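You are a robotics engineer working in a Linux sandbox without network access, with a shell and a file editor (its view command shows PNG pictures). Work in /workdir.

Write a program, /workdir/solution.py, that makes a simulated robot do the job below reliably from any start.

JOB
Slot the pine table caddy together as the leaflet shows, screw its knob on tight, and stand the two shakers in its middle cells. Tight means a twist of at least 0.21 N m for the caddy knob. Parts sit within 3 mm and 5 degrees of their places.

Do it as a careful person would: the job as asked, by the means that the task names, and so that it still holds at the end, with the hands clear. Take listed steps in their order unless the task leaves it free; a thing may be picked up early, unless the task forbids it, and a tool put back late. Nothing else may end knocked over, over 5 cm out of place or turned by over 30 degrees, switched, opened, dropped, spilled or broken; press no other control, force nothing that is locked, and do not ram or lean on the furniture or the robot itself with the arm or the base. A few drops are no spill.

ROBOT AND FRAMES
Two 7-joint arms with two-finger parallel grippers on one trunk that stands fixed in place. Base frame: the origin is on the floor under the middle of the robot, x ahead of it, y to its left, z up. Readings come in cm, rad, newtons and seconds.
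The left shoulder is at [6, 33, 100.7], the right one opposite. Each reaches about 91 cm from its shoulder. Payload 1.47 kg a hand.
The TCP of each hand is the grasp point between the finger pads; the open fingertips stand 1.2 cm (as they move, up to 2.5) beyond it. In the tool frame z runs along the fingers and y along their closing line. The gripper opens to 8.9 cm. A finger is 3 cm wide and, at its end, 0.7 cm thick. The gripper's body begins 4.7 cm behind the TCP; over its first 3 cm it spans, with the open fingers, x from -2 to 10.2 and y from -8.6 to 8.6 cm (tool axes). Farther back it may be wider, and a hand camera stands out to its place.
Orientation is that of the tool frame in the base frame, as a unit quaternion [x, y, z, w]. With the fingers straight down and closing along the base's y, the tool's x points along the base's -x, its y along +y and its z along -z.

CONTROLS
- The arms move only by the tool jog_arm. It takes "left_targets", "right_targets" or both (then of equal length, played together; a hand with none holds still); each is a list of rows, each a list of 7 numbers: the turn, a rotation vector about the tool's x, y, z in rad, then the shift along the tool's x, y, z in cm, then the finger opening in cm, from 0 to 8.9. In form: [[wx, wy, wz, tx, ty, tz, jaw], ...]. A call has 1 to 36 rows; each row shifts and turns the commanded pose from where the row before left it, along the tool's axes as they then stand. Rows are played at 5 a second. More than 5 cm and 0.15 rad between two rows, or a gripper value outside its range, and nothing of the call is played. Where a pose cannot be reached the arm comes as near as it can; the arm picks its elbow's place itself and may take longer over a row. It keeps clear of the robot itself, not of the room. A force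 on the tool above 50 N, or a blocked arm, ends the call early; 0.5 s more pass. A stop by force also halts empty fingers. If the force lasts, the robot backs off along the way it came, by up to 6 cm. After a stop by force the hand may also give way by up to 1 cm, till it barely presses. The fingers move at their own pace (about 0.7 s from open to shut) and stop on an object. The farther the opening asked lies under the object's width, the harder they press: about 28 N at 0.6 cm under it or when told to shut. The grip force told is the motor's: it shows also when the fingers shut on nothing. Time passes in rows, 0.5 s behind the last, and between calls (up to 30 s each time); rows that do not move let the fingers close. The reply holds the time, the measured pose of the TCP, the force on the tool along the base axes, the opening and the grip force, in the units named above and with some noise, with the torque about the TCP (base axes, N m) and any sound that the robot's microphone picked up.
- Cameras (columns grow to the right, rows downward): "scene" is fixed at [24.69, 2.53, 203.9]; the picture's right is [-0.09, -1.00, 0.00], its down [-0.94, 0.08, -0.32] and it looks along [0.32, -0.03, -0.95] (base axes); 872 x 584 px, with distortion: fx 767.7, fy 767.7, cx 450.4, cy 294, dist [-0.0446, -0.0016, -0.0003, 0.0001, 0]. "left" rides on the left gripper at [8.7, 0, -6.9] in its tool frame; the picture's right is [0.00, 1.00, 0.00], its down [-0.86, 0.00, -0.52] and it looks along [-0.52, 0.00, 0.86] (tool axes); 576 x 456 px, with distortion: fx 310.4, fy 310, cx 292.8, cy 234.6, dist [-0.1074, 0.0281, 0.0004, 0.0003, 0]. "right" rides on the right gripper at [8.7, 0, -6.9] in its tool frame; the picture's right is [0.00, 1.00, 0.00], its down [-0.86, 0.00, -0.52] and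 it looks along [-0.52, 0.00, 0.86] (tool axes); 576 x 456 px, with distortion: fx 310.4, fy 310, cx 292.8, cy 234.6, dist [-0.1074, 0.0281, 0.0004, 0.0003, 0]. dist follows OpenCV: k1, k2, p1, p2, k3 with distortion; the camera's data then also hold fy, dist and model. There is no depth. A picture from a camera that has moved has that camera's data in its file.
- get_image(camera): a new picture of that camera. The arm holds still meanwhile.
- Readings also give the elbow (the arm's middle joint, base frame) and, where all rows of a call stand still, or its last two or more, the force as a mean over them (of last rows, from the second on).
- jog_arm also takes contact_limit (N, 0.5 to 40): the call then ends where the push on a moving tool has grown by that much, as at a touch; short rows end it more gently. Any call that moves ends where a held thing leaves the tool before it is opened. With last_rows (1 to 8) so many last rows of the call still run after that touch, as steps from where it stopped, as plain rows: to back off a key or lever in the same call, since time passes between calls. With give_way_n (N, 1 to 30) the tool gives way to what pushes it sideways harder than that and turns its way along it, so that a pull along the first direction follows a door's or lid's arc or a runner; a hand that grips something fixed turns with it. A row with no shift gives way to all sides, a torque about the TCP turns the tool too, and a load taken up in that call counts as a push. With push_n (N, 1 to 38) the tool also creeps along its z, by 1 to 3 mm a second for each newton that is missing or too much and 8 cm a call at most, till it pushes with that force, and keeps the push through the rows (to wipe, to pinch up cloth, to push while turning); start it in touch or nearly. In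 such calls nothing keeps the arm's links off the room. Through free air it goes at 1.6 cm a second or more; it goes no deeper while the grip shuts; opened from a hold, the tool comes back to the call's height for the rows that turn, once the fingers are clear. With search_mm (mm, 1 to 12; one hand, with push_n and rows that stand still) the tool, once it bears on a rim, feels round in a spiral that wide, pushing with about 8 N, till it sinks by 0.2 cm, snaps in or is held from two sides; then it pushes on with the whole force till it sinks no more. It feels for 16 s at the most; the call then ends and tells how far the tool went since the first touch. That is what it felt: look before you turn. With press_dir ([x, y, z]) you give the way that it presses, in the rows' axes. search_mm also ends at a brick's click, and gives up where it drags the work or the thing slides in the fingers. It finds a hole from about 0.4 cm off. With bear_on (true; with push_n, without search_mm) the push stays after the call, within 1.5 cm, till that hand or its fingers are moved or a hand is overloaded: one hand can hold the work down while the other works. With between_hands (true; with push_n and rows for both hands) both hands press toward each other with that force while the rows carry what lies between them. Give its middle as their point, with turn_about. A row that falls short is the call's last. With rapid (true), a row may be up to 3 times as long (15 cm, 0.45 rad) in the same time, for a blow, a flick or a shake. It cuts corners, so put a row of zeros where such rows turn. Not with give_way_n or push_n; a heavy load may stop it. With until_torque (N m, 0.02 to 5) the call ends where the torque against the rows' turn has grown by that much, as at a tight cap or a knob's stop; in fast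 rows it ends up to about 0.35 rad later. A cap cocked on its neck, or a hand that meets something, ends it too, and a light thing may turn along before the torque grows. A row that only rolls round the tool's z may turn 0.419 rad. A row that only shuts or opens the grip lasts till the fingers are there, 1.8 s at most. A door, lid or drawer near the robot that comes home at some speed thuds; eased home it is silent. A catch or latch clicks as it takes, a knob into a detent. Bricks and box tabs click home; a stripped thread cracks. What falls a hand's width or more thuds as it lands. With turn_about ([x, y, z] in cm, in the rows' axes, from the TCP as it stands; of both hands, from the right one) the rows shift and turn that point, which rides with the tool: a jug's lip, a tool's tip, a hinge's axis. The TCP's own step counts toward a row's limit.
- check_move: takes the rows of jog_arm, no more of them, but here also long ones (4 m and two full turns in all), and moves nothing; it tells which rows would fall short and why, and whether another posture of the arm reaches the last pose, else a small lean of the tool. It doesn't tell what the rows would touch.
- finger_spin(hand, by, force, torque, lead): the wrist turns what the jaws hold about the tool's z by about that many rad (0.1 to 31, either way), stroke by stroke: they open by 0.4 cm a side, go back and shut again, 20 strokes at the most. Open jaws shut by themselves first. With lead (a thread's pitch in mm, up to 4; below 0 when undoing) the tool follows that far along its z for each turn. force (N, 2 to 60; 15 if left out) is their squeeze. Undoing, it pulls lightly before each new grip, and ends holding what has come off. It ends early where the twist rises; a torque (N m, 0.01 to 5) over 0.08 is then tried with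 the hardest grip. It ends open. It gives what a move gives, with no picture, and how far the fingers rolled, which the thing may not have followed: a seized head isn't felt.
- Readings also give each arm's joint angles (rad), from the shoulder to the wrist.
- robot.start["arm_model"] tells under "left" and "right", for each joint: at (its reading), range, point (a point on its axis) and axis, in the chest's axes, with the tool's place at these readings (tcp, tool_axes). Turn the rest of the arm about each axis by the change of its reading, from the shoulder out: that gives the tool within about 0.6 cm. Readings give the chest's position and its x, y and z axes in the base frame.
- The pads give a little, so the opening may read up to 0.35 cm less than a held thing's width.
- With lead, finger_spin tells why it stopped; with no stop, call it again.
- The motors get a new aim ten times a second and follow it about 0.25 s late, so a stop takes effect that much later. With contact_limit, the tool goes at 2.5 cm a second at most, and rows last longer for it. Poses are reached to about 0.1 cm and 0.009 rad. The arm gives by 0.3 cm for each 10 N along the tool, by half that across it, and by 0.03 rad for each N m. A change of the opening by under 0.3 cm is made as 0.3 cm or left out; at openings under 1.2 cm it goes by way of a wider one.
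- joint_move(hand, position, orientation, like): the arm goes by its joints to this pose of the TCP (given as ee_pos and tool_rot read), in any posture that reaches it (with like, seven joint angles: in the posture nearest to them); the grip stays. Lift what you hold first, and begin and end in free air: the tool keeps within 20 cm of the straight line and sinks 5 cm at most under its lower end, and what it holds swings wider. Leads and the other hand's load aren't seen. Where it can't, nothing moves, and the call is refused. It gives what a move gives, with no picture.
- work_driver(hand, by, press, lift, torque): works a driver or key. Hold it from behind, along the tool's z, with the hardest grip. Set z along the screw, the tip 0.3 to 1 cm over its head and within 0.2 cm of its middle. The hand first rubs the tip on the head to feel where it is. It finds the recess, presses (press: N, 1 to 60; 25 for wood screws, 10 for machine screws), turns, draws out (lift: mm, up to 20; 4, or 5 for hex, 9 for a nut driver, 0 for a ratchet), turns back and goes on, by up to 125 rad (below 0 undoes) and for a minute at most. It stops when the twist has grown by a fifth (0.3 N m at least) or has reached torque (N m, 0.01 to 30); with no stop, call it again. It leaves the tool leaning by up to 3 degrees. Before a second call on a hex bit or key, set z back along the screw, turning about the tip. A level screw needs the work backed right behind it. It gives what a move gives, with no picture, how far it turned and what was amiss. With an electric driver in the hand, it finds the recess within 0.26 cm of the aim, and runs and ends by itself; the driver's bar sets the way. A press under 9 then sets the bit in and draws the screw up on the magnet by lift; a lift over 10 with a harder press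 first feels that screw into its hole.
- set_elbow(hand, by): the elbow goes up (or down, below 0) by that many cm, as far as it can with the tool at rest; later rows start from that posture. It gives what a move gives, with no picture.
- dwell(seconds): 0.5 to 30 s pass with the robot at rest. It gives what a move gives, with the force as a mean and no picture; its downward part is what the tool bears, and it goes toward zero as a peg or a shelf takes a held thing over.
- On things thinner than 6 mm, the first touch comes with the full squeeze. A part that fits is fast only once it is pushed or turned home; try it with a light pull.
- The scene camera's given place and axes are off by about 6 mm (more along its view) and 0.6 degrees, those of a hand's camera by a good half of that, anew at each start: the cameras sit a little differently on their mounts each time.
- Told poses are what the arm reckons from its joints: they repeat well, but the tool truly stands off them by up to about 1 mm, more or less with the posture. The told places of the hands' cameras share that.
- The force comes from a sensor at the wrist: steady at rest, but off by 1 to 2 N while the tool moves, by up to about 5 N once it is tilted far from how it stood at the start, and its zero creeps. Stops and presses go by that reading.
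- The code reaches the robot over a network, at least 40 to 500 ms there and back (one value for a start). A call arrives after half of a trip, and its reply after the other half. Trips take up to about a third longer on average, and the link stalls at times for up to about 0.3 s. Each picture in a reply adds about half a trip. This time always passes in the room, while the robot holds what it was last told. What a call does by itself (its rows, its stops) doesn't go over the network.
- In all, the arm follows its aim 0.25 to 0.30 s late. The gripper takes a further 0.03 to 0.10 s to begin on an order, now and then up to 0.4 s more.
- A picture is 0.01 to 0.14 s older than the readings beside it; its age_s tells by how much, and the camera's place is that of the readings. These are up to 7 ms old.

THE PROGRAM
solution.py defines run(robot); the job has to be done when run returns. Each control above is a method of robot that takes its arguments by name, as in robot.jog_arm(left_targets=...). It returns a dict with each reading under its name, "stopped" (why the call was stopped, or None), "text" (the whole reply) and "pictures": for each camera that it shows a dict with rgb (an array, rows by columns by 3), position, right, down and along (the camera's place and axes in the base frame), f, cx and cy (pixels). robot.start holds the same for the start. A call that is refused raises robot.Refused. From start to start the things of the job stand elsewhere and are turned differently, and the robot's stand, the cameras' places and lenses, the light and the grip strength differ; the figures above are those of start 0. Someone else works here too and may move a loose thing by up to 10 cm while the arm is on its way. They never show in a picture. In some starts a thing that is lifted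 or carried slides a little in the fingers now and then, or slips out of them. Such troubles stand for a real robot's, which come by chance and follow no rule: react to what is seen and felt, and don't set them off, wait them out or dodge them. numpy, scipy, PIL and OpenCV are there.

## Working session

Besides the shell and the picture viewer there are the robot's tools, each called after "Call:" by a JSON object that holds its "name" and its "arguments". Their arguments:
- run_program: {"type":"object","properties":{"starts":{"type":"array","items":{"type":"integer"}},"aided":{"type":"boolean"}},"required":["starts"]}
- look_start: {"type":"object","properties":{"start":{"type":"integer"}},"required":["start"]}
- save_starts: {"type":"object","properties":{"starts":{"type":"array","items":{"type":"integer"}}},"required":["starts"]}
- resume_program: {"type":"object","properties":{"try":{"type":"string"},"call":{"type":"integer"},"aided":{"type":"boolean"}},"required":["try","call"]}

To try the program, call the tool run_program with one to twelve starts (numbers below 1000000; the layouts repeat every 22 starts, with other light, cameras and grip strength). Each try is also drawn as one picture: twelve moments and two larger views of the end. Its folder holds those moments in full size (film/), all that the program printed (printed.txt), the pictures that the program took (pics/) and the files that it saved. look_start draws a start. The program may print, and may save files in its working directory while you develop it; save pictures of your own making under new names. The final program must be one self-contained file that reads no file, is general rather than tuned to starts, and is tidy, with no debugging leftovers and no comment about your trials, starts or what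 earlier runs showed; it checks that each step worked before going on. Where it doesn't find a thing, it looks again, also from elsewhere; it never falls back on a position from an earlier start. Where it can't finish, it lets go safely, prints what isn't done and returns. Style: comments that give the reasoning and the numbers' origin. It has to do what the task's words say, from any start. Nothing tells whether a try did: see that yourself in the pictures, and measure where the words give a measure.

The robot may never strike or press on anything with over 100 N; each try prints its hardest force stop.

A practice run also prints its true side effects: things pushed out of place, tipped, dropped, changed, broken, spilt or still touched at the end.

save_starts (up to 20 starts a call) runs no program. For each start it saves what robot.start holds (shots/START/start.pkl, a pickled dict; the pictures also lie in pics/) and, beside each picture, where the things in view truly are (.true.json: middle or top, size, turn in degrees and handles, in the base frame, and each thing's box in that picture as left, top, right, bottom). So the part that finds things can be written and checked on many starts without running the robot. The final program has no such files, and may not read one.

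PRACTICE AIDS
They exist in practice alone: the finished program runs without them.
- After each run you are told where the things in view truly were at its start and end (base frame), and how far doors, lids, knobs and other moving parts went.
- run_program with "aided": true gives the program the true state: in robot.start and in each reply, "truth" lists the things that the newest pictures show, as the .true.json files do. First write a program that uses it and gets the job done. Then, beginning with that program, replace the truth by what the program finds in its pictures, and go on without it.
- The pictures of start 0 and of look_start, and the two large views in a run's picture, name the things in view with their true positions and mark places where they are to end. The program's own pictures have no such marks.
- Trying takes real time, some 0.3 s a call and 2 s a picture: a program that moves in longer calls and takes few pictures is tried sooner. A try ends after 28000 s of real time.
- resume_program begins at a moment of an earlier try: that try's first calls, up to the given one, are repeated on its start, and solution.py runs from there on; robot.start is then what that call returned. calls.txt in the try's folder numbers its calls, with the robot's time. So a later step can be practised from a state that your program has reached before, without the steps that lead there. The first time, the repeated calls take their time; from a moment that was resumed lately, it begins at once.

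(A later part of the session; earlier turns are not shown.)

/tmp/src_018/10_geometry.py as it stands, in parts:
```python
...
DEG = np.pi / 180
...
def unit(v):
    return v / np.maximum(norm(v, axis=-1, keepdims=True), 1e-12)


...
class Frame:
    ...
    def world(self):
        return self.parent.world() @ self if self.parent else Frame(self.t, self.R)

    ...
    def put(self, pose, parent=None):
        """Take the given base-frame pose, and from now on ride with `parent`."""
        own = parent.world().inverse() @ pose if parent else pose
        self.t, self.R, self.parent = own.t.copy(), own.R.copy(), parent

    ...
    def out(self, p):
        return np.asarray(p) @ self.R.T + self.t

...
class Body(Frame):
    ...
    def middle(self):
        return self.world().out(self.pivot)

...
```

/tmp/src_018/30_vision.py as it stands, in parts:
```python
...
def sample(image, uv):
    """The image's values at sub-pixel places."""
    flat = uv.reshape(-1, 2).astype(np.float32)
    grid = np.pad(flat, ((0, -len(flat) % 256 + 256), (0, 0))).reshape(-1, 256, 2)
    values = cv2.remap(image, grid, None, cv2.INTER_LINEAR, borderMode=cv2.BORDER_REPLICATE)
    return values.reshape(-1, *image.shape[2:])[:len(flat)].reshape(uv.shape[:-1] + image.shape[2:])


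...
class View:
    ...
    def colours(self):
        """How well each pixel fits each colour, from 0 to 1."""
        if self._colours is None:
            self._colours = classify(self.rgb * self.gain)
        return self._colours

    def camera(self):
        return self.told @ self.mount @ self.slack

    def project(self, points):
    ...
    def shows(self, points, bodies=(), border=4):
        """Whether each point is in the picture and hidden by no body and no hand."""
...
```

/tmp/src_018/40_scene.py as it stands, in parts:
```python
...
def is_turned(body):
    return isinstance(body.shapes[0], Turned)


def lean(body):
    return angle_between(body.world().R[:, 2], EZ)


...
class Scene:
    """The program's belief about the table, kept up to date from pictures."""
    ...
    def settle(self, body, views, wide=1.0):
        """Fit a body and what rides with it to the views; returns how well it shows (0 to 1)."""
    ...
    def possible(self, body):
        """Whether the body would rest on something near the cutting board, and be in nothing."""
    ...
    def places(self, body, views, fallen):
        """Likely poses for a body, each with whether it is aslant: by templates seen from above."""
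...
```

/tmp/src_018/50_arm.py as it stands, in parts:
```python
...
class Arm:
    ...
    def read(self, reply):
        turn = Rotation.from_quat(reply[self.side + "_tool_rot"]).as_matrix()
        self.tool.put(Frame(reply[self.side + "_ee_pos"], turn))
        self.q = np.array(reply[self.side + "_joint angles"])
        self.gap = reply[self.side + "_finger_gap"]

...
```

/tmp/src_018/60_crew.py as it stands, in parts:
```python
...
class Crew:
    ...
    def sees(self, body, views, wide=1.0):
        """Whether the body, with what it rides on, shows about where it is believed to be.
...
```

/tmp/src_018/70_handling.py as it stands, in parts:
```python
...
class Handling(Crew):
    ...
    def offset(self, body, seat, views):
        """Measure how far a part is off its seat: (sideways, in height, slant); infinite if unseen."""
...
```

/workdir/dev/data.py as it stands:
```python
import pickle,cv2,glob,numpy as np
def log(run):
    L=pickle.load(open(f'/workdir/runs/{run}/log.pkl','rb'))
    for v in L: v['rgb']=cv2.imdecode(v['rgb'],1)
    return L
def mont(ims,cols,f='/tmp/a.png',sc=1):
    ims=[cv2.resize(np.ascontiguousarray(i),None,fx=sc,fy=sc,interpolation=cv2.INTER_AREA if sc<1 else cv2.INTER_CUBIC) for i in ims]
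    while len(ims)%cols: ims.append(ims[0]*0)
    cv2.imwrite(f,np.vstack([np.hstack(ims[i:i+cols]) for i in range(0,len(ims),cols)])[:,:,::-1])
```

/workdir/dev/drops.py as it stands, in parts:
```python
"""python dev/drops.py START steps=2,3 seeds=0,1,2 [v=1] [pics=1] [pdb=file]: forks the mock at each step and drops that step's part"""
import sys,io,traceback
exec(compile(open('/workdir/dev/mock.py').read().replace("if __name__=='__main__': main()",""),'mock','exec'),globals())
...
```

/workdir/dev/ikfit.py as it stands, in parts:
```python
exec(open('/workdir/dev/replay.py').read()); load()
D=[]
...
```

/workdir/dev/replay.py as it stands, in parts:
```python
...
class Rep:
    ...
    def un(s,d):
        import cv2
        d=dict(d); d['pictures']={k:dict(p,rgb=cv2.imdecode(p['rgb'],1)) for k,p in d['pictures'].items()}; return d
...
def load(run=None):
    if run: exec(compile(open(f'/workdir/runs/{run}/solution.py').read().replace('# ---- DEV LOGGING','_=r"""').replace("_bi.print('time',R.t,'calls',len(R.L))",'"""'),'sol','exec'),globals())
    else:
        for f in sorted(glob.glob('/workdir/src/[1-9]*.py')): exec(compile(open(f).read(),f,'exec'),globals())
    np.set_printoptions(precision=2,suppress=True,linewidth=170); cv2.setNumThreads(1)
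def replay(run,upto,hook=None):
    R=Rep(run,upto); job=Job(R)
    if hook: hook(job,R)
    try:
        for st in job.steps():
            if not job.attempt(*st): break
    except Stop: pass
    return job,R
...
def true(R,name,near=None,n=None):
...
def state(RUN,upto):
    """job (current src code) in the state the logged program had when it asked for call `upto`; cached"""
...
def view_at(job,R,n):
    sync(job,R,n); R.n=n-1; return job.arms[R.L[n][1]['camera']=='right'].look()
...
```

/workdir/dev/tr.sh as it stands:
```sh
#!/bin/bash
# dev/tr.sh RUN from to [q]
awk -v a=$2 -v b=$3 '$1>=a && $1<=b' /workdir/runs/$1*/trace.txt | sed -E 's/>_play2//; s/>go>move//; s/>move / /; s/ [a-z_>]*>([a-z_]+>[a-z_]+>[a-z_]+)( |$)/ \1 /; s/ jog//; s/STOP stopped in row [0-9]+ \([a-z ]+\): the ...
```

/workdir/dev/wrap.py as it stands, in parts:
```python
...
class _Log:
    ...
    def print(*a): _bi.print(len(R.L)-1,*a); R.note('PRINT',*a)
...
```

```bash
cd /workdir; cat dev/mock.py | cut -c1-260; wc -l dev/phys.py
```

```text
"""offline mock: python dev/mock.py START [slip=N] [move=name] [slide=N] [pics=1] [upto=k] [v=1]"""
import sys,glob,json,pickle,time,os
os.environ['OMP_NUM_THREADS']=os.environ['OPENBLAS_NUM_THREADS']='1'
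for f in sorted(glob.glob('/workdir/src/[1-9]*.py')): exec(compile(open(f).read(),f,'exec'))
cv2.setNumThreads(1); np.set_printoptions(precision=2,suppress=True,linewidth=170)
OPT=dict(a.split('=') for a in sys.argv[2:] if '=' in a)
COL={'caddy floor':(205,133,66),'side rail':(200,140,75),'cross board':(215,183,128),'middle rail':(140,76,40),'cutting board':(150,186,158),'long rack':(200,200,200),'short rack':(200,200,200),'hand':(35,35,38)}
def convex(shape,name):
    if isinstance(shape,Prism): return [(n,o,shape.low,shape.high,COL[name]) for n,o in shape.solids]
    out=[]; c=np.array(circle(1,n=20))
    for h0,h1,r0,r1 in zip(shape.h,shape.h[1:],shape.r,shape.r[1:]):
        if h1-h0<.05: continue
        k=(r1-r0)/(h1-h0); n=np.c_[c,np.full(20,-k)]; o=np.full(20,r0-k*h0); s=norm(n,axis=1); r=max(r0,r1,.4*(name=='middle rail'))
        if name=='middle rail': n,o,s,h1=np.c_[c,np.zeros(20)],np.full(20,.4),np.ones(20),h1+.005
        col={'knob':(200,150,35) if h1<2 else (130,70,42),'salt shaker':(235,235,235) if h1<8.1 else (150,150,152),'pepper shaker':(45,45,42) if h1<8.1 else (150,150,152),'middle rail':(40,25,15)}.get(name,(170,170,170))
        out.append((np.vstack([n/s[:,None],EZ,-EZ]),np.r_[o/s,h1,-h0],vec(-r,-r,h0),vec(r,r,h1),col))
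    return out
def inside(b,p):
    p=b.world().into(p); return np.any([((p@n.T-o)<0).all(1) for s in b.shapes for n,o,*_ in convex(s,b.name)],0)
exec(open('/workdir/dev/phys.py').read())
class Refused(Exception): pass
class Mock:
    Refused=Refused
    def __init__(s,n):
        s.start=pickle.load(open(f'/workdir/shots/{n%22}/start.pkl','rb')); s.rng=rng=np.random.default_rng(n); T={}
        for f in glob.glob(f'/workdir/shots/{n%22}/pics/*.true.json')+glob.glob(f'/workdir/shots/{n%22+22}/pics/*scene.true.json'):
            for t in json.load(open(f))['things']: T.setdefault(t['name'],t)
        W=s.W=Scene(); W.shakers[0].name,W.shakers[1].name='salt shaker','pepper shaker'; m=T['middle rail']; R=spin(wrap(m['yaw']*DEG,np.pi)); W.mat.put(Frame(np.r_[m['centre'][:2],74.7]-R@vec(0,32,0),R))
        W.long_rack.put(W.mat@Frame((0,26,0))); W.short_rack.put(W.mat@Frame((5.5,-25.2,0)))
        t=T['caddy floor']; W.floor.put(Frame((*t['centre'][:2],74.7),spin(t['yaw']*DEG)))
        W.known=[W.mat,W.floor,W.long_rack,W.short_rack,*W.boards]
        for b,nm in ((W.knob,'caddy knob'),(W.shakers[0],'salt shaker'),(W.shakers[1],'pepper shaker')):
            t=T[nm]; c=np.array(t['centre'])
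            if t['tilt']<5: b.put(Frame(c-EZ*4.8))
            else:
                y=t['yaw']*DEG
                if t['tilt']>95 and (W.support(c+spin(y)@EX*3)>W.support(c-spin(y)@EX*3)): y+=np.pi
                elif t['tilt']<95 and (n//22+n)%2: y+=np.pi
                b.put(Frame(c*[1,1,0],spin(y))@lying(b,74.7)); W.lay(b)
            W.known.append(b)
        s.A={h:Arm(s,h) for h in ('left','right')}; s.t=0; s.calls=0; s.lifts=0; s.turned=0; s.warned={}; s.npic=0; s.slip=None
        for a in s.A.values():
            a.cmd=a.tool.world(); a.fix=a.links(a.q)[0].inverse()@a.tool; a.err=Frame(rng.normal(0,.3,3),rot(rng.normal(0,.005,3))); a.bias=rng.normal(0,.03,3); a.B=rng.normal(0,.04,(3,7)); a.true=Frame(a.tool.t,a.tool.R); a.body=None
        p=s.start['pictures']['left']; s.K={k:p[k] for k in ('f','fy','cx','cy','dist')}
        u,v=np.meshgrid(np.arange(576.),np.arange(456.)); K=np.array([[p['f'],0,p['cx']],[0,p['fy'],p['cy']],[0,0,1]])
        xy=cv2.undistortPoints(np.stack([u,v],-1).reshape(-1,1,2),K,np.array(p['dist'])).reshape(456,576,2); s.rays=np.dstack([xy,u*0+1]).astype('f4')
        s.cam=Frame((8.67,0,-6.99),np.array([EY,(-.856,0,-.5169),(-.5169,0,.856)]).T); s.cache={}
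    def warn(s,k,m):
        if s.calls>s.warned.get(k,-9)+1: print('   !! call',s.calls,k,m)
        s.warned[k]=s.calls
    def reply(s,stopped=None):
        s.calls+=1; s.t+=.8; d={'stopped':stopped,'time':s.t,'text':''}
        for h,a in s.A.items(): d.update({h+'_ee_pos':a.tool.t.tolist(),h+'_tool_rot':Rotation.from_matrix(a.tool.R).as_quat().tolist(),h+'_joint angles':a.q.tolist(),h+'_finger_gap':a.gap,h+'_wrist_force':[0,0,0],h+'_torque':[0,0,0]})
        return d
    def ik(s,a,pose,it=6):
        q=a.q.copy()
        for i in range(it):
            now,ax,pt=a.links(q); J=np.c_[np.cross(ax,now.t-pt),ax].T; now=now@a.fix; e=np.r_[pose.t-now.t,30*rotvec(pose.R@now.R.T)]; J[3:]*=30
            if norm(e)<.01: break
            P=J.T@np.linalg.inv(J@J.T+.5*np.eye(6)); d=P@e
            q=np.clip(q+d*min(1,.3/max(abs(d).max(),1e-9)),*a.limits); q[3]=max(q[3],.45)
        s.setq(a,q)
    def setq(s,a,q): a.q=q; a.tool.put(a.links(q)[0]@a.fix); a.true.put(a.tool.moved(a.bias+a.B@np.sin(q)))
    def seats(s,b):
        F=FLOOR_THICK; P={'side rail':[((0,y,F-1),0) for y in (-6.8,6.8)],'cross board':[((x,0,F),np.pi/2) for x in CROSS_AT],'middle rail':[((0,0,F),0)],'knob':[((0,0,9.2-min(s.turned,37.7)/62.8),0)],'caddy floor':[]}.get(b.name,[((0,y,F),0) for y in (-3.55,3
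        for t,y in P:
            seat=s.W.floor.world()@Frame(t,spin(y)); w=b.world(); e=(w.t-seat.t); L=0 if is_turned(b) else b.high[0]
            if w.R[:,0]@seat.R[:,0]<0: seat=seat@Frame(R=spin(np.pi))
            lat=max(abs(seat.into(w.out((x,0,0)))-(x,0,0))[:2].max() for x in (-L,L))
            if lat<(.8 if 'shaker' in b.name else .17) and lean(b)<6*DEG: return seat,lat,e[2]
    def contact(s,a):
        W=s.W; fam=W.family(a.body) if a.body else []
        hb=a.true.carry(hand_balls(round(a.gap,1)))
        for b in W.besides(fam+[getattr(a,'fixed',None)]):
            d=(b.distance(hb[:,:3])-hb[:,3]).min()
            if d<-.1: return f'{a.side} hand in {b.name} {d:.2f}'
        if (hb[:,2]-hb[:,3]).min()<73.5: return 'hand in table'
        if a.body:
            st=s.seats(a.body)
            if st: return 'seated' if st[2]<0 else None
            lb=a.body.world().carry(a.body.balls)
            if is_turned(a.body) and stands(a.body): lb=a.body.world().carry(np.vstack([a.body.balls[2:],np.c_[circle(1,n=8),np.zeros((8,2))]]))
            for b in W.besides(fam):
                d=(b.distance(lb[:,:3])-lb[:,3]).min()
                if d<(-.25 if 'rack' in b.name else -.03): return f'{a.body.name} in {b.name} {d:.2f}'
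            if (lb[:,2]-lb[:,3]).min()<73.47: return 'load in table'
    def fall(s,b,slip=False):
        W=s.W; st=s.seats(b); w=b.world()
        if st and st[2]<(1.5 if not slip else .5):
            if not(b is W.knob and s.turned): print('   seated',b.name,'lateral %.2f high %.2f lean %.1f'%(st[1],st[2],lean(b)/DEG))
            b.put(Frame(np.r_[w.t[:2],st[0].t[2]]) if 'shaker' in b.name else st[0],W.floor); return
        if slip and b is not W.floor:
            drop(W,b,s.vel+s.rng.normal(0,3,3),s.rng.normal(0,1,3)); m=W.mat.into(b.middle()); print('   fell to mat',m,'axes up',b.R[2]); b.fell=True
            if m[0]<-20 or m[0]>17: print('   !! off the table')
            return
        if is_turned(b) and not stands(b):
            b.put(Frame(np.r_[b.middle()[:2],0],spin(heading(w.R[:,2])))@lying(b,74.7)); W.lay(b); return
        if not is_turned(b) and b is not W.floor: print('   let fall',b.name); drop(W,b,np.zeros(3),s.rng.normal(0,.3,3)); return
        z=W.support(w.t) if b is not W.floor else 74.7; print('   set down',b.name,w.t,'drop %.2f lean %.1f'%(w.t[2]-z,lean(b)/DEG)); b.put(Frame(np.r_[w.t[:2],z],swing(w.R[:,2],EZ)@w.R))
    def fingers(s,a,jaw):
        if a.body or getattr(a,'fixed',None):
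            if jaw>a.gap:
                s.slip=None
                b,a.body,a.fixed,a.gap=a.body,None,None,jaw; o=s.A['left' if a.side=='right' else 'right']
                if b and getattr(o,'fixed',None) is b: o.body,o.fixed=b,None; b.put(b.world(),o.true)
                elif b: s.fall(b)
            return
        if jaw<a.gap:
            ys=np.arange(-a.gap/2,a.gap/2,.02); tip=fingertip(max(jaw,2) if jaw else 2)
            for b in s.W.known[1:]:
                if norm(b.middle()-a.true.t)>16: continue
                P=np.array([(x,y,tip-z) for x in (-1.3,0,1.3) for z in (.1,.6,1.2,2) for y in ys]) if not 'rack' in b.name else np.zeros((1,3))+99
                for dx in ((0,) if b is not s.W.floor else (0,.3,-.3,.6,-.6)):
                    y=P[inside(b,a.true.out(P+(dx,0,0))),1]
                    if len(y): break
                if len(y) and np.ptp(y)>jaw:
                    if np.ptp(y)>6.5 and jaw==0:
                        tip=fingertip(np.ptp(y)); 
                    a.gap=np.ptp(y); mid=(y.max()+y.min())/2
                    if abs(mid)>.25: print('   grasp off centre',b.name,round(mid,2))
                    if b.parent is s.W.floor and (not is_turned(b) or b is s.W.knob) or any(o.body is b for o in s.A.values()): a.fixed=b; return
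                    b.put(b.world(),a.true); b.t[1]-=mid; a.body=b; s.lifts+=1; a.z0=a.true.t[2]; a.way=0
                    if str(s.lifts) in OPT.get('slip','').split(','): s.slip=float(OPT.get('after',12))
                    if OPT.get('slip','') and any(k in b.name for k in OPT['slip'].split(',')+['']*(OPT['slip']=='all')) and not hasattr(b,'fell'): s.slip=s.rng.uniform(4,45)
                    if str(s.lifts) in OPT.get('slide','').split(','): a.slide=True
                    return
        a.gap=jaw
    def jog_arm(s,left_targets=None,right_targets=None,contact_limit=None,until_torque=None,push_n=None):
        a=s.A['left' if left_targets else 'right']; o=s.A['right' if left_targets else 'left']; rows=left_targets or right_targets; stop=None
        if not 1<=len(rows)<=36: raise Refused('rows')
        for r in rows:
            roll=abs(r[0])+abs(r[1])<1e-9
            if norm(r[:3])>(.419 if roll else .15) or norm(r[3:6])>5 or not 0<=r[6]<=8.9: raise Refused(f'row {np.array(r)}')
        if push_n and a.gap==0:
            t0=a.cmd.t.copy(); b=min(s.W.boards,key=lambda b:b.distance(a.true.out([2.4*EZ]))[0])
            for r in rows: a.cmd=a.cmd@Frame(r[3:6],rot(r[:3])); s.ik(a,a.cmd)
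            b.put(b.world().moved((a.cmd.t-t0)*[1,1,0]+.05*EZ)); drop(s.W,b,np.zeros(3),np.zeros(3)); print('   DRAGGED',b.name,(a.cmd.t-t0)[:2].round(0),b.R[2]); return s.reply()
        for r in rows:
            r=np.array(r); s.fingers(a,r[6]); s.t+=.2; n=int(norm(r[3:6])/(.05 if contact_limit else 1.5))+1; c0=a.cmd; c1=c0@Frame(r[3:6],rot(r[:3]))
            if getattr(a,'fixed',None) is s.W.knob and r[2]:
                s.turned+=r[2]; s.W.knob.t[2]=9.2-min(s.turned,37.7)/62.8; s.torque=max(0,s.turned-37.7)*.24
                if until_torque and s.torque>until_torque: s.turned+=r[2]*.5; stop='the torque grew by the amount asked'
            for k in range(1,n+1 if np.any(r[:6]) else 0):
                a.cmd=c0.toward(c1,k/n); s.ik(a,a.cmd); c=s.contact(a)
                if a.body: a.way+=norm(r[3:6])/n
                if a.body and getattr(a,'slide',0) and a.way>10:
                    a.slide=False; a.body.put(a.true@Frame((.3,0,.3),rot(EY*7*DEG))@a.true.inverse()@a.body.world(),a.true); print('   SLIDE',a.body.name)
                if a.body and s.slip and a.way>s.slip:
                    s.vel=(c1.t-c0.t)/.2; b,a.body,a.gap,s.slip=a.body,None,0,None; print('   SLIP',b.name); s.fall(b,True); stop='the held thing left the tool'; break
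                if c and contact_limit: stop='the force on the tool changed by as much as was asked'; OPT.get('v') and print('   touch',c); break
                if c and not(c=='seated' or a.body and a.way<1): s.warn('HIT',c)
                d=between(a.balls(),o.balls())
                if d<.5: s.warn('ARMS',d)
                for b in s.W.known:
                    if b.name==OPT.get('move','').replace('_',' ') and norm(b.middle()-a.true.t)<15:
                        OPT['move']=''; t=b.t.copy()
                        for _ in range(99):
                            b.t=t+spin(s.rng.uniform(0,7))@EX*s.rng.uniform(4,10)
                            if s.W.clearance(b.carry(b.balls),s.W.family(b)+[s.W.mat])>.5 and s.W.support(b.middle())==s.W.support(b.middle()-b.t+t): break
                        print('   MOVED',b.name,b.t-t)
            if stop: a.cmd=a.tool.world(); break
        if not a.at(a.cmd): s.warn('SHORT',(a.side,a.tool.apart(a.cmd),a.q)); a.cmd=a.tool.world(); stop='fell short'
        return s.reply(stop)
    def joint_move(s,hand,position,orientation,like=None):
        a=s.A[hand]; a.cmd=Frame(position,Rotation.from_quat(orientation).as_matrix())
        if like is None: raise Refused('no like')
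        q0=a.q.copy(); p0=a.tool.t.copy()
        for u in np.linspace(0,1,15):
            s.setq(a,q0+u*(like-q0)); c=s.contact(a); c and s.warn('HIT jm',c); d=between(*[x.balls() for x in s.A.values()]); d<.5 and s.warn('ARMS jm',d)
            v=a.tool.t-p0; w=unit(a.cmd.t-p0); dev=norm(v-w*np.clip(v@w,0,norm(a.cmd.t-p0)))
            if dev>20 or a.tool.t[2]<min(p0[2],a.cmd.t[2])-5: s.warn('JM path',(dev,a.tool.t))
        s.jm=getattr(s,'jm',0)+1
        s.setq(a,np.array(like)); s.ik(a,a.cmd,20); s.t+=3; OPT.get('v') and print('   joint_move',hand); return s.reply()
    def dwell(s,seconds): s.t+=seconds; return s.reply()
    def get_image(s,camera):
        a=s.A[camera]; C=a.true@s.cam@a.err; told=a.tool@s.cam
        pic=dict(s.K,position=told.t,right=told.R[:,0],down=told.R[:,1],along=told.R[:,2],rgb=np.zeros((456,576,3))); V=View.__new__(View); V.focal=vec(s.K['f'],s.K['fy']); V.centre=vec(s.K['cx'],s.K['cy']); V.dist=s.K['dist']; V.camera=lambda:C
        img=np.zeros((456,576,3),'f4')+(170,131,82); Z=np.full((456,576),1e9,'f4'); light=unit(vec(-.35,.5,1))
        for b in s.W.known+[Body('hand',hand_shapes(round(x.gap,1)),x.true.t,x.true.R) for x in s.A.values()]:
            w=b.world(); eye=w.into(C.t); M=(w.R.T@C.R).astype('f4')
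            for sh in b.shapes:
                if id(sh) not in s.cache: s.cache[id(sh),b.name]=s.cache.get((id(sh),b.name)) or convex(sh,b.name)
                for n,o,lo,hi,col in s.cache[id(sh),b.name]:
                    P=w.out(np.array(list(itertools.product(*[np.linspace(x,y,4) for x,y in zip(lo,hi)])))); P=P[C.into(P)[:,2]>.3]
                    if not len(P): continue
                    uv=V.project(P); (u0,v0),(u1,v1)=np.clip(uv.min(0)-4,0,(576,456)).astype(int),np.clip(uv.max(0)+5,0,(576,456)).astype(int)
                    if u1<=u0 or v1<=v0: continue
                    ray=s.rays[v0:v1,u0:u1]; room=o-n@eye; enter=np.zeros(ray.shape[:2],'f4'); leave=enter+1e8; k=np.zeros(enter.shape,'u1')
                    for j,(nn,rm) in enumerate(zip((n@M).astype('f4'),room.astype('f4'))):
                        rate=ray@nn+1e-9; t=rm/rate; up=(rate<0)&(t>enter); enter[up]=t[up]; k[up]=j; np.minimum(leave,t,out=leave,where=rate>0)
                    hit=(enter<leave)&(enter>0)&(enter<Z[v0:v1,u0:u1]); c=(.6+.4*(n@w.R.T@light))[k[hit]][:,None]*col
                    if b is s.W.floor and sh is b.shapes[0]:
                        p=np.abs(eye+(ray[hit]@M.T)*enter[hit][:,None]); c[(abs(p[:,0]-6.8)<1.525)&(abs(p[:,1]-6.8)<.475)]=(45,28,15)
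                    Z[v0:v1,u0:u1][hit]=enter[hit]; img[v0:v1,u0:u1][hit]=c
        pic['rgb']=np.clip(cv2.GaussianBlur(img,(0,0),.7)+s.rng.standard_normal(img.shape,'f4')*2,0,255).astype('u1'); s.npic+=1
        if OPT.get('pics'): os.makedirs('/tmp/mp',exist_ok=True); cv2.imwrite('/tmp/mp/%03d_%s.png'%(s.calls,camera),pic['rgb'][...,::-1])
        s.reply(); s.t-=.4; return {'pictures':{camera:pic}}
def main():
    if OPT.get('sol'):
        G={}; exec(compile(open('/workdir/solution.py').read(),'solution.py','exec'),G); os.chdir('/tmp'); return G['run'](Mock(int(sys.argv[1])))
    n=int(sys.argv[1]); M=Mock(n); t0=time.time(); job=Job(M)
    if OPT.get('v'):
        tr=job.travel
        def travel(arm,goal,jaw=None): print('   travel',M.calls,arm.side,goal.t,'twist %.0f tilt %.0f'%(arm.twist(goal)/DEG,angle_between(goal.R[:,2],-EZ)/DEG),arm.held and arm.held.name); tr(arm,goal,jaw)
        job.travel=travel
    for k,(name,step) in enumerate(job.steps()[:int(OPT.get('upto',99))]):
        ok=job.attempt(name,step); print(n,name,'OK' if ok else 'FAILED','t %.0f calls %d pics %d cpu %.0f'%(M.t,M.calls,M.npic,time.time()-t0),job.site.world().t if k==1 and ok else '',flush=True)
        if not ok: break
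    job.finish(); print(n,'END torque %.2f'%getattr(M,'torque',0),'t %.0f jm %d'%(M.t,M.jm),'in caddy',len(M.W.family(M.W.floor))-1,[M.W.floor.into(b.world().t) for b in M.W.shakers])
if __name__=='__main__': main()
44 dev/phys.py
```

```bash
cd /workdir; cat > dev/sees.py <<'E'
"""python dev/sees.py RUN: logs each sees()/offset() of the logged program with truth"""
exec(open('/workdir/dev/replay.py').read())
RUN=sys.argv[1]; load(RUN); out=open(f'/tmp/sees_{RUN}.txt','w')
def patches(views,body,others):
    pose,r=body.world(),[]
    for colour,points,normals in body.patches:
        points,values=pose.out(points),[]
        for view in views:
            p=points[(unit(view.camera().t-points)*(normals@pose.R.T)).sum(1)>0.35]; p=p[view.shows(p,[b for b in others if b is not body])]
            values+=list(sample(view.colours()[colour],view.project(p)))
        r.append('%s %d %.2f'%(colour,len(values),np.mean(values) if values else -1))
    return r
def hook(job,R):
    j=Scene.judge
    def judge(s,bodies,views):
        v=j(s,bodies,views); who=[f.name for f in __import__('traceback').extract_stack()][-5:-1]
        if 'find' not in who and len(bodies)==1 or v<0.36 and 'find' not in who:
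            b=bodies[0]; t=true(R,b.name.split()[-1] if is_turned(b) else b.name,b.middle())
            print(R.n,'>'.join(who[-3:]),b.name,'j %.2f e %.2f n %d'%(v,*s.scores[b]),patches(views,b,s.known),'err',t and np.round(b.middle()-t['centre'],1),'tilt %.0f/%s'%(lean(b)/DEG,t and t.get('tilt')),file=out,flush=True)
        return v
    Scene.judge=judge
replay(RUN,int(sys.argv[2]) if len(sys.argv)>2 else 9999,hook)
E
(for r in "018_start47 620" "018_start62 520" "018_start57 180" "018_start45 350" "018_start48 300" "018_start50 300"; do echo $r; done | xargs -P 2 -L 1 python dev/sees.py > /tmp/sees.log 2>&1 &) ; dev/tr.sh 018_start47 374 470 | grep -v pic | cut -c1-130 | head -70
```

```text
374 t791 l take>close_on>set_jaw  p 73.3 40.1 83.6 g 3.4 
375 t793 l bring>fit_in>take  p 73.3 40.2 86.1 g 3.4 
376 t797 l bring>fit_in>travel  p 61.7 16.2 98.6 g 4.6 heard: thud
377 t798 dwe r bring>fit_in>travel  p 49.9 -49.0 100.7 g 8.8 
378 t800 l bring>fit_in>travel  p 61.7 16.3 98.6 g 0.0 
378 t800 PRINT stand shaker 2 in its cell: the shaker slipped out of the fingers
379 t803 l _attempt>let_go_of_all  p 61.7 16.3 104.1 g 1.4 
380 t804 l _attempt>let_go_of_all>set_jaw  p 61.7 16.3 104.1 g 8.8 
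381 t806 l take_stock>overview>travel  p 56.0 18.5 107.3 g 8.8 
383 t809 r take_stock>overview>travel  p 56.2 -22.3 107.3 g 8.8 
385 t813 l locate>overview>travel  p 47.0 16.4 97.4 g 8.8 
387 t816 l locate>overview>travel  p 60.0 16.3 97.4 g 8.8 
389 t849 l take>withdraw>travel  p 50.0 49.0 100.7 g 8.8 
390 t855 r set_down>take>travel  p 71.4 -29.2 87.5 g 8.8 
392 t859 l take_stock>overview>travel  p 56.1 18.5 107.4 g 8.8 
394 t865 r take_stock>overview>travel  p 56.2 -22.4 107.4 g 8.8 
396 t871 l locate>overview>travel  p 62.0 8.5 97.4 g 8.8 
398 t874 r locate>overview>travel  p 53.2 -9.4 97.4 g 8.8 
400 t880 l locate>overview>travel  p 57.1 41.5 102.2 g 8.8 
402 t883 r locate>overview>travel  p 57.1 -44.4 102.5 g 8.8 
404 t890 l locate>overview>travel  p 52.2 13.4 97.4 g 8.8 
406 t893 r locate>overview>travel  p 67.3 -22.3 97.3 g 8.8 
408 t916 l take>withdraw>travel  p 49.9 49.0 100.8 g 8.8 
409 t919 r set_down>take>travel  p 75.9 -25.5 85.2 g 8.8 
411 t922 l take_stock>overview>travel  p 56.2 18.5 107.2 g 8.8 
413 t925 r take_stock>overview>travel  p 56.1 -22.5 107.3 g 8.8 
415 t933 l locate>overview>travel  p 62.1 8.5 97.3 g 8.8 
417 t936 r locate>overview>travel  p 53.1 -9.3 97.4 g 8.8 
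419 t942 l locate>overview>travel  p 57.2 41.6 102.3 g 8.8 
421 t944 r overview>travel>swing_over  p 53.1 -9.4 100.5 g 8.8 
422 t946 joi r travel>swing_over>swing_to  p 57.3 -44.4 102.4 g 8.8 
423 t948 r locate>overview>travel  p 57.3 -44.4 102.3 g 8.8 
425 t953 l locate>overview>travel  p 52.0 13.4 97.5 g 8.8 
427 t956 r locate>overview>travel  p 67.1 -22.4 97.3 g 8.8 
429 t988 l take>withdraw>travel  p 50.0 49.0 100.7 g 8.8 
430 t991 r set_down>take>travel  p 75.3 -25.3 84.7 g 8.8 
432 t994 l take_stock>overview>travel  p 56.1 18.5 107.4 g 8.8 
434 t997 r take_stock>overview>travel  p 56.1 -22.3 107.3 g 8.8 
436 t1005 l locate>overview>travel  p 62.1 8.5 97.4 g 8.8 
438 t1007 r locate>overview>travel  p 53.3 -9.4 97.3 g 8.8 
440 t1014 l locate>overview>travel  p 57.1 41.6 102.2 g 8.8 
442 t1018 r locate>overview>travel  p 57.1 -44.4 102.4 g 8.8 
444 t1024 l locate>overview>travel  p 52.1 13.5 97.4 g 8.8 
446 t1027 r locate>overview>travel  p 67.2 -22.3 97.3 g 8.8 
448 t1052 l take>withdraw>travel  p 50.0 49.0 100.7 g 8.8 
449 t1054 r set_down>take>travel  p 76.3 -25.0 85.0 g 8.8 
450 t1054 PRINT stand shaker 2 in its cell: there is no way to put the shaker aside
451 t1062 l take_stock>overview>travel  p 56.2 18.4 107.3 g 8.8 
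453 t1065 r take_stock>overview>travel  p 56.2 -22.3 107.4 g 8.8 
455 t1072 l locate>overview>travel  p 62.2 8.6 97.4 g 8.8 
457 t1075 r locate>overview>travel  p 53.2 -9.3 97.3 g 8.8 
459 t1082 l locate>overview>travel  p 57.0 41.5 102.3 g 8.8 
461 t1085 r locate>overview>travel  p 57.2 -44.4 102.4 g 8.8 
463 t1090 joi l travel>swing_over>swing_to  p 52.1 13.5 100.4 g 8.8 
464 t1091 l locate>overview>travel  p 52.1 13.6 97.3 g 8.8 
466 t1094 r locate>overview>travel  p 67.2 -22.4 97.3 g 8.8 
468 t1128 l take>withdraw>travel  p 49.9 48.9 100.6 g 8.8 
469 t1130 r set_down>take>travel  p 75.9 -25.0 85.0 g 8.8 
```

```bash
sleep 200; cd /workdir; cat /tmp/sees.log; for f in /tmp/sees_018*.txt; do echo $f; awk '{ for(i=1;i<=NF;i++) if($i=="j" && $(i+1)<0.36) print }' $f | cut -c1-190 | head -24; done
```

```text
/tmp/sees_018_start47.txt
391 take>sees>settle shaker j 0.09 e 0.20 n 188 ['spice 24 0.37', 'grey 36 1.00'] err [  7.9 -33.8  -0.6] tilt 106/0
410 take>sees>settle shaker j 0.20 e 0.23 n 194 ['spice 28 0.56', 'grey 30 1.00'] err [  7.7 -30.1  -3. ] tilt 97/0
431 take>sees>settle shaker j 0.28 e 0.30 n 195 ['spice 26 0.64', 'grey 34 1.00'] err [  8.9 -29.7  -2.7] tilt 91/0
/tmp/sees_018_start62.txt
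194 take>sees>settle knob j 0.32 e 0.68 n 144 ['brass 13 0.38', 'red 17 0.86'] err [-0.2  0.1  0.6] tilt 85/86
227 take>sees>settle knob j 0.00 e 0.96 n 5 ['brass 0 -1.00', 'red 0 -1.00'] err [0.4 0.4 1. ] tilt 71/86
234 take>sees>settle knob j 0.00 e 0.11 n 18 ['brass 0 -1.00', 'red 1 0.00'] err [-0.3  1.5  2. ] tilt 54/86
247 take>sees>settle knob j 0.00 e 0.41 n 9 ['brass 0 -1.00', 'red 0 -1.00'] err [ 1.2 -0.7  0.2] tilt 86/87
263 take>sees>settle knob j 0.00 e 0.00 n 0 ['brass 0 -1.00', 'red 0 -1.00'] err [0. 1. 4.] tilt 53/87
272 take>sees>settle knob j 0.30 e 0.44 n 99 ['brass 0 -1.00', 'red 12 0.48'] err [-0.5  0.7  3.5] tilt 52/87
282 take>sees>settle knob j 0.35 e 0.38 n 138 ['brass 20 0.93', 'red 20 0.76'] err [-0.1  0.1  1.1] tilt 73/87
332 sight_caddy>sees>settle caddy floor j 0.33 e 0.77 n 10 ['wood 0 -1.00', 'dark 0 -1.00'] err [ 0.  -0.1 -4. ] tilt 0/0
372 locate>sees>settle knob j 0.31 e 0.33 n 123 ['brass 16 1.00', 'red 19 0.83'] err [-0.3 -1.2  2.9] tilt 151/180
375 take>sees>settle knob j 0.01 e 0.30 n 84 ['brass 30 0.16', 'red 20 0.68'] err [-0.5 -0.8  3. ] tilt 149/180
397 take>sees>settle knob j 0.29 e 0.32 n 96 ['brass 25 0.77', 'red 7 0.80'] err [ 0.6 -0.2  1.8] tilt 162/180
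```

```bash
cd /workdir; cat > /tmp/t7.py <<'E'
exec(open('/workdir/dev/replay.py').read())
import cv2, numpy as np
R=Rep('018_start62',9999); ims=[]
for n in (210,212,227,247,272,282):
    while R.L[n][0]!='get_image': n+=1
    c=R.L[n][1]['camera']; im=R.un(R.L[n][2])['pictures'][c]['rgb'].copy(); cv2.putText(im,str(n),(5,25),0,1,(255,0,0),2); ims.append(im)
R=Rep('018_start47',9999)
for n in (382,386,388):
    c=R.L[n][1]['camera']; im=R.un(R.L[n][2])['pictures'][c]['rgb'].copy(); cv2.putText(im,'47:'+str(n),(5,25),0,1,(255,0,0),2); ims.append(im)
cv2.imwrite('/tmp/a.png',np.vstack([np.hstack(ims[i:i+3]) for i in (0,3,6)])[...,::-1])
E
python /tmp/t7.py; cat dev/data.py | head -20; dev/tr.sh 018_start62 195 300 | grep -E "close_on|PRINT|take>travel|swing_to|REFUSED" | cut -c1-130 | head -30
```

```text
import pickle,cv2,glob,numpy as np
def log(run):
    L=pickle.load(open(f'/workdir/runs/{run}/log.pkl','rb'))
    for v in L: v['rgb']=cv2.imdecode(v['rgb'],1)
    return L
def mont(ims,cols,f='/tmp/a.png',sc=1):
    ims=[cv2.resize(np.ascontiguousarray(i),None,fx=sc,fy=sc,interpolation=cv2.INTER_AREA if sc<1 else cv2.INTER_CUBIC) for i in ims]
    while len(ims)%cols: ims.append(ims[0]*0)
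    cv2.imwrite(f,np.vstack([np.hstack(ims[i:i+cols]) for i in range(0,len(ims),cols)])[:,:,::-1])
195 t376 r fit_in>take>close_on  p 59.1 -27.4 82.9 g 5.2 
196 t379 r fit_in>take>close_on c6 p 59.1 -27.3 77.9 g 5.2 
197 t381 r take>close_on>set_jaw  p 59.1 -27.3 77.9 g 3.1 
200 t385 joint_move REFUSED it found no way there; nothing moved
201 t385 joint_move REFUSED it found no way there; nothing moved
202 t385 joint_move REFUSED it found no way there; nothing moved
203 t385 joint_move REFUSED it found no way there; nothing moved
206 t390 PRINT put the knob on the post: the knob slipped out of the fingers
218 t421 r fit_in>take>travel  p 58.0 -25.2 82.6 g 8.8 
220 t423 r fit_in>take>close_on  p 58.1 -24.8 82.6 g 3.8 
221 t426 r fit_in>take>close_on c6 p 58.1 -25.0 78.2 g 3.8 
222 t427 r take>close_on>set_jaw  p 58.1 -25.0 78.3 g 2.4 
223 t429 r fit_in>take>close_on  p 58.1 -24.8 82.7 g 3.8 
224 t434 r fit_in>take>travel  p 58.1 -25.0 82.9 g 8.8 
226 t439 r fit_in>take>travel  p 58.1 -25.0 82.9 g 8.8 
233 t460 r fit_in>take>travel  p 58.1 -25.0 82.6 g 8.8 
240 t480 r fit_in>take>travel  p 57.9 -24.6 82.6 g 8.8 
242 t482 r fit_in>take>close_on  p 58.1 -24.5 82.6 g 3.8 
243 t485 r fit_in>take>close_on c6 p 57.9 -24.4 77.9 g 3.8 
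244 t486 r take>close_on>set_jaw  p 57.9 -24.4 78.0 g 2.6 
245 t488 r fit_in>take>close_on  p 58.1 -24.5 82.6 g 3.8 
246 t493 r fit_in>take>travel  p 58.2 -24.9 82.6 g 8.8 
255 t517 r fit_in>take>travel  p 56.0 -24.1 85.1 g 8.8 
256 t517 PRINT put the knob on the post: the knob couldn't be taken
262 t536 r fit_in>take>travel  p 56.2 -22.6 87.7 g 8.8 
271 t559 r fit_in>take>travel  p 56.5 -24.0 86.4 g 8.8 
280 t586 r fit_in>take>travel  p 58.6 -25.6 89.7 g 8.8 
281 t588 r fit_in>take>travel  p 58.7 -25.6 83.0 g 8.8 
283 t594 r fit_in>take>travel  p 56.3 -24.1 84.1 g 8.8 
285 t596 r fit_in>take>close_on  p 56.1 -24.1 84.0 g 5.2 
```

View /tmp/a.png

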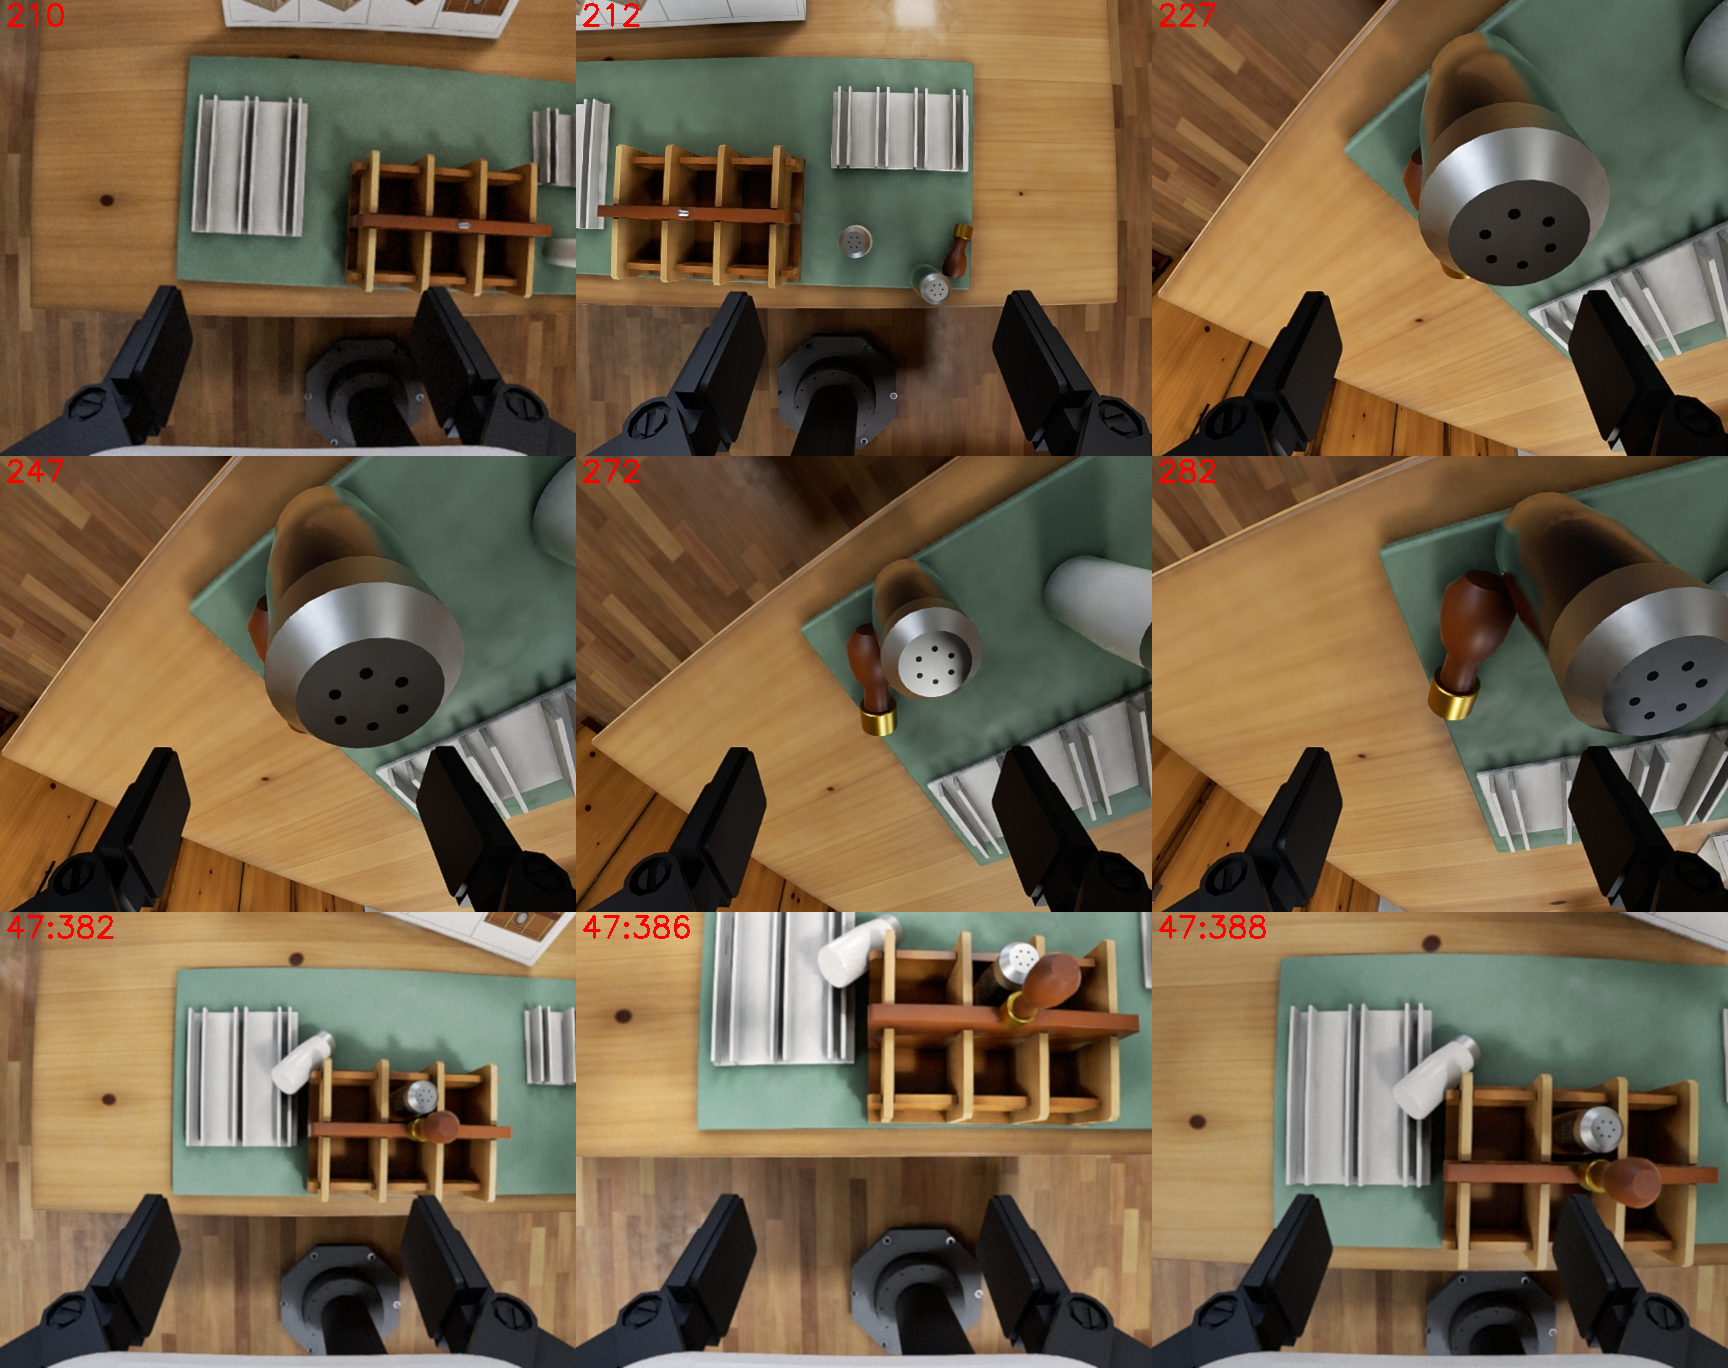

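```bash
cd /workdir; cat > /tmp/t8.py <<'E'
exec(open('/workdir/dev/replay.py').read())
job,R=state('018_start47',381); s=job.scene
views=[view_at(job,R,n) for n in (382,384,386,388)]
b=[x for x in s.shakers if x not in s.known][0]; print(b.middle(), true(R,'salt'))
for fallen in (False,True):
    t=time.time(); P=s.places(b,views,fallen); print('places',fallen,time.time()-t)
    for pose,tip in P:
        b.put(pose); b.tipped=tip; m0=b.middle(); sc=s.settle(b,views,0.6+0.6*fallen); print(m0,'->',b.middle(),'lean %.0f'%(lean(b)/DEG),tip,'sc %.2f e %.2f'%(sc,s.scores[b][0]),s.possible(b))
E
python /tmp/t8.py;  for f in /tmp/sees_018_start{57,45,48,50}.txt; do echo $f; awk '{ for(i=1;i<=NF;i++) if($i=="j" && $(i+1)<0.36) print }' $f | cut -c1-190 | head -24; done
```

```text
INJECT [8, 9, 12]
slot in the middle rail: the middle rail slipped out of the fingers
put the knob on the post: the knob slipped out of the fingers
stand shaker 2 in its cell: the shaker slipped out of the fingers
stop at 381 jog_arm
[61.96 16.3  93.48] {'name': 'salt shaker', 'centre': [70.9, 16.7, 77.8], 'size': [4.0, 4.0, 9.6], 'yaw': -125.0, 'tilt': 111, 'foot_top_z': [73.7, 81.9]}
places False 5.775234937667847
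[ 45.6  -15.6   76.08] -> [ 45.45 -15.27  75.48] lean 93 False sc 0.02 e 0.16 True
[71.2  10.   79.58] -> [70.78  9.72 80.  ] lean 0 False sc 0.06 e 0.15 False
[47.2  11.6  78.38] -> [47.95 11.88 78.62] lean 0 False sc 0.04 e 0.13 True
[ 45.6  -20.    76.08] -> [ 44.69 -20.33  75.52] lean 92 False sc 0.03 e 0.14 False
[ 68.8  -12.    79.58] -> [ 69.   -12.12  79.58] lean 0 False sc 0.00 e 0.11 True
[ 47.2  -18.    78.38] -> [ 48.13 -17.27  79.17] lean 0 False sc 0.00 e 0.17 True
[ 48.4  -14.    76.08] -> [ 48.26 -13.61  75.46] lean 95 False sc 0.00 e 0.22 True
[58.8  22.   79.58] -> [59.01 21.7  79.98] lean 0 False sc 0.03 e 0.12 True
[46.4  14.8  78.38] -> [47.41 14.54 78.01] lean 0 False sc 0.05 e 0.13 True
[ 47.2  -13.6   78.38] -> [ 47.63 -13.89  77.86] lean 0 False sc 0.00 e 0.15 True
[ 71.2  -11.6   79.58] -> [ 70.58 -12.02  79.73] lean 0 False sc 0.01 e 0.07 True
places True 36.222675800323486
[64.4  26.8  83.68] -> [64.07 28.15 77.89] lean 98 False sc 0.42 e 0.42 True
[ 73.2  -30.    78.48] -> [ 73.61 -29.97  78.69] lean 100 False sc 0.48 e 0.51 True
[ 72.8  -25.2   81.78] -> [ 72.27 -24.97  83.14] lean 120 True sc 0.55 e 0.58 False
[ 73.2  -25.2   78.78] -> [ 72.7  -25.27  79.75] lean 115 True sc 0.60 e 0.63 True
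[ 72.4  -20.8   81.78] -> [ 71.62 -20.61  83.69] lean 59 True sc 0.55 e 0.57 False
[ 73.2  -24.8   78.78] -> [ 72.99 -25.22  81.22] lean 56 True sc 0.58 e 0.61 True
[ 72.8  -24.8   78.78] -> [ 72.36 -25.01  80.03] lean 146 True sc 0.54 e 0.57 True
[ 72.   -24.8   81.78] -> [ 71.64 -24.88  82.01] lean 154 True sc 0.56 e 0.59 True
[65.6   1.6  78.78] -> [65.39  1.   80.06] lean 40 True sc 0.09 e 0.34 False
[65.2   3.2  81.78] -> [65.    2.12 81.72] lean 37 True sc 0.40 e 0.41 False
[ 45.6  -15.6   76.08] -> [ 44.35 -14.41  75.67] lean 95 False sc 0.05 e 0.17 False
[71.2  10.   79.58] -> [70.78  9.72 80.  ] lean 0 False sc 0.06 e 0.15 False
[70.   16.   80.98] -> [68.7  16.71 81.1 ] lean 0 False sc 0.16 e 0.16 False
[47.2  11.6  78.38] -> [47.95 11.88 78.62] lean 0 False sc 0.04 e 0.13 True
[ 73.2  -25.2   78.48] -> [ 73.6  -25.12  78.44] lean 93 False sc 0.58 e 0.61 True
[61.6  25.6  83.68] -> [63.87 27.85 78.44] lean 102 False sc 0.38 e 0.39 True
[ 73.2  -29.6   78.78] -> [ 72.67 -29.63  79.5 ] lean 109 True sc 0.62 e 0.66 True
[ 72.8  -29.2   81.78] -> [ 72.37 -28.9   82.77] lean 118 True sc 0.55 e 0.58 False
[ 72.4  -25.2   81.78] -> [ 71.71 -24.93  83.55] lean 59 True sc 0.57 e 0.60 False
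[ 73.2  -20.4   78.78] -> [ 73.24 -20.5   79.84] lean 65 True sc 0.52 e 0.54 True
/tmp/sees_018_start57.txt
/tmp/sees_018_start45.txt
/tmp/sees_018_start48.txt
/tmp/sees_018_start50.txtawk: fatal: cannot open file `/tmp/sees_018_start57.txt' for reading: No such file or directory
awk: fatal: cannot open file `/tmp/sees_018_start45.txt' for reading: No such file or directory
awk: fatal: cannot open file `/tmp/sees_018_start48.txt' for reading: No such file or directory
awk: fatal: cannot open file `/tmp/sees_018_start50.txt' for reading: No such file or directory
```

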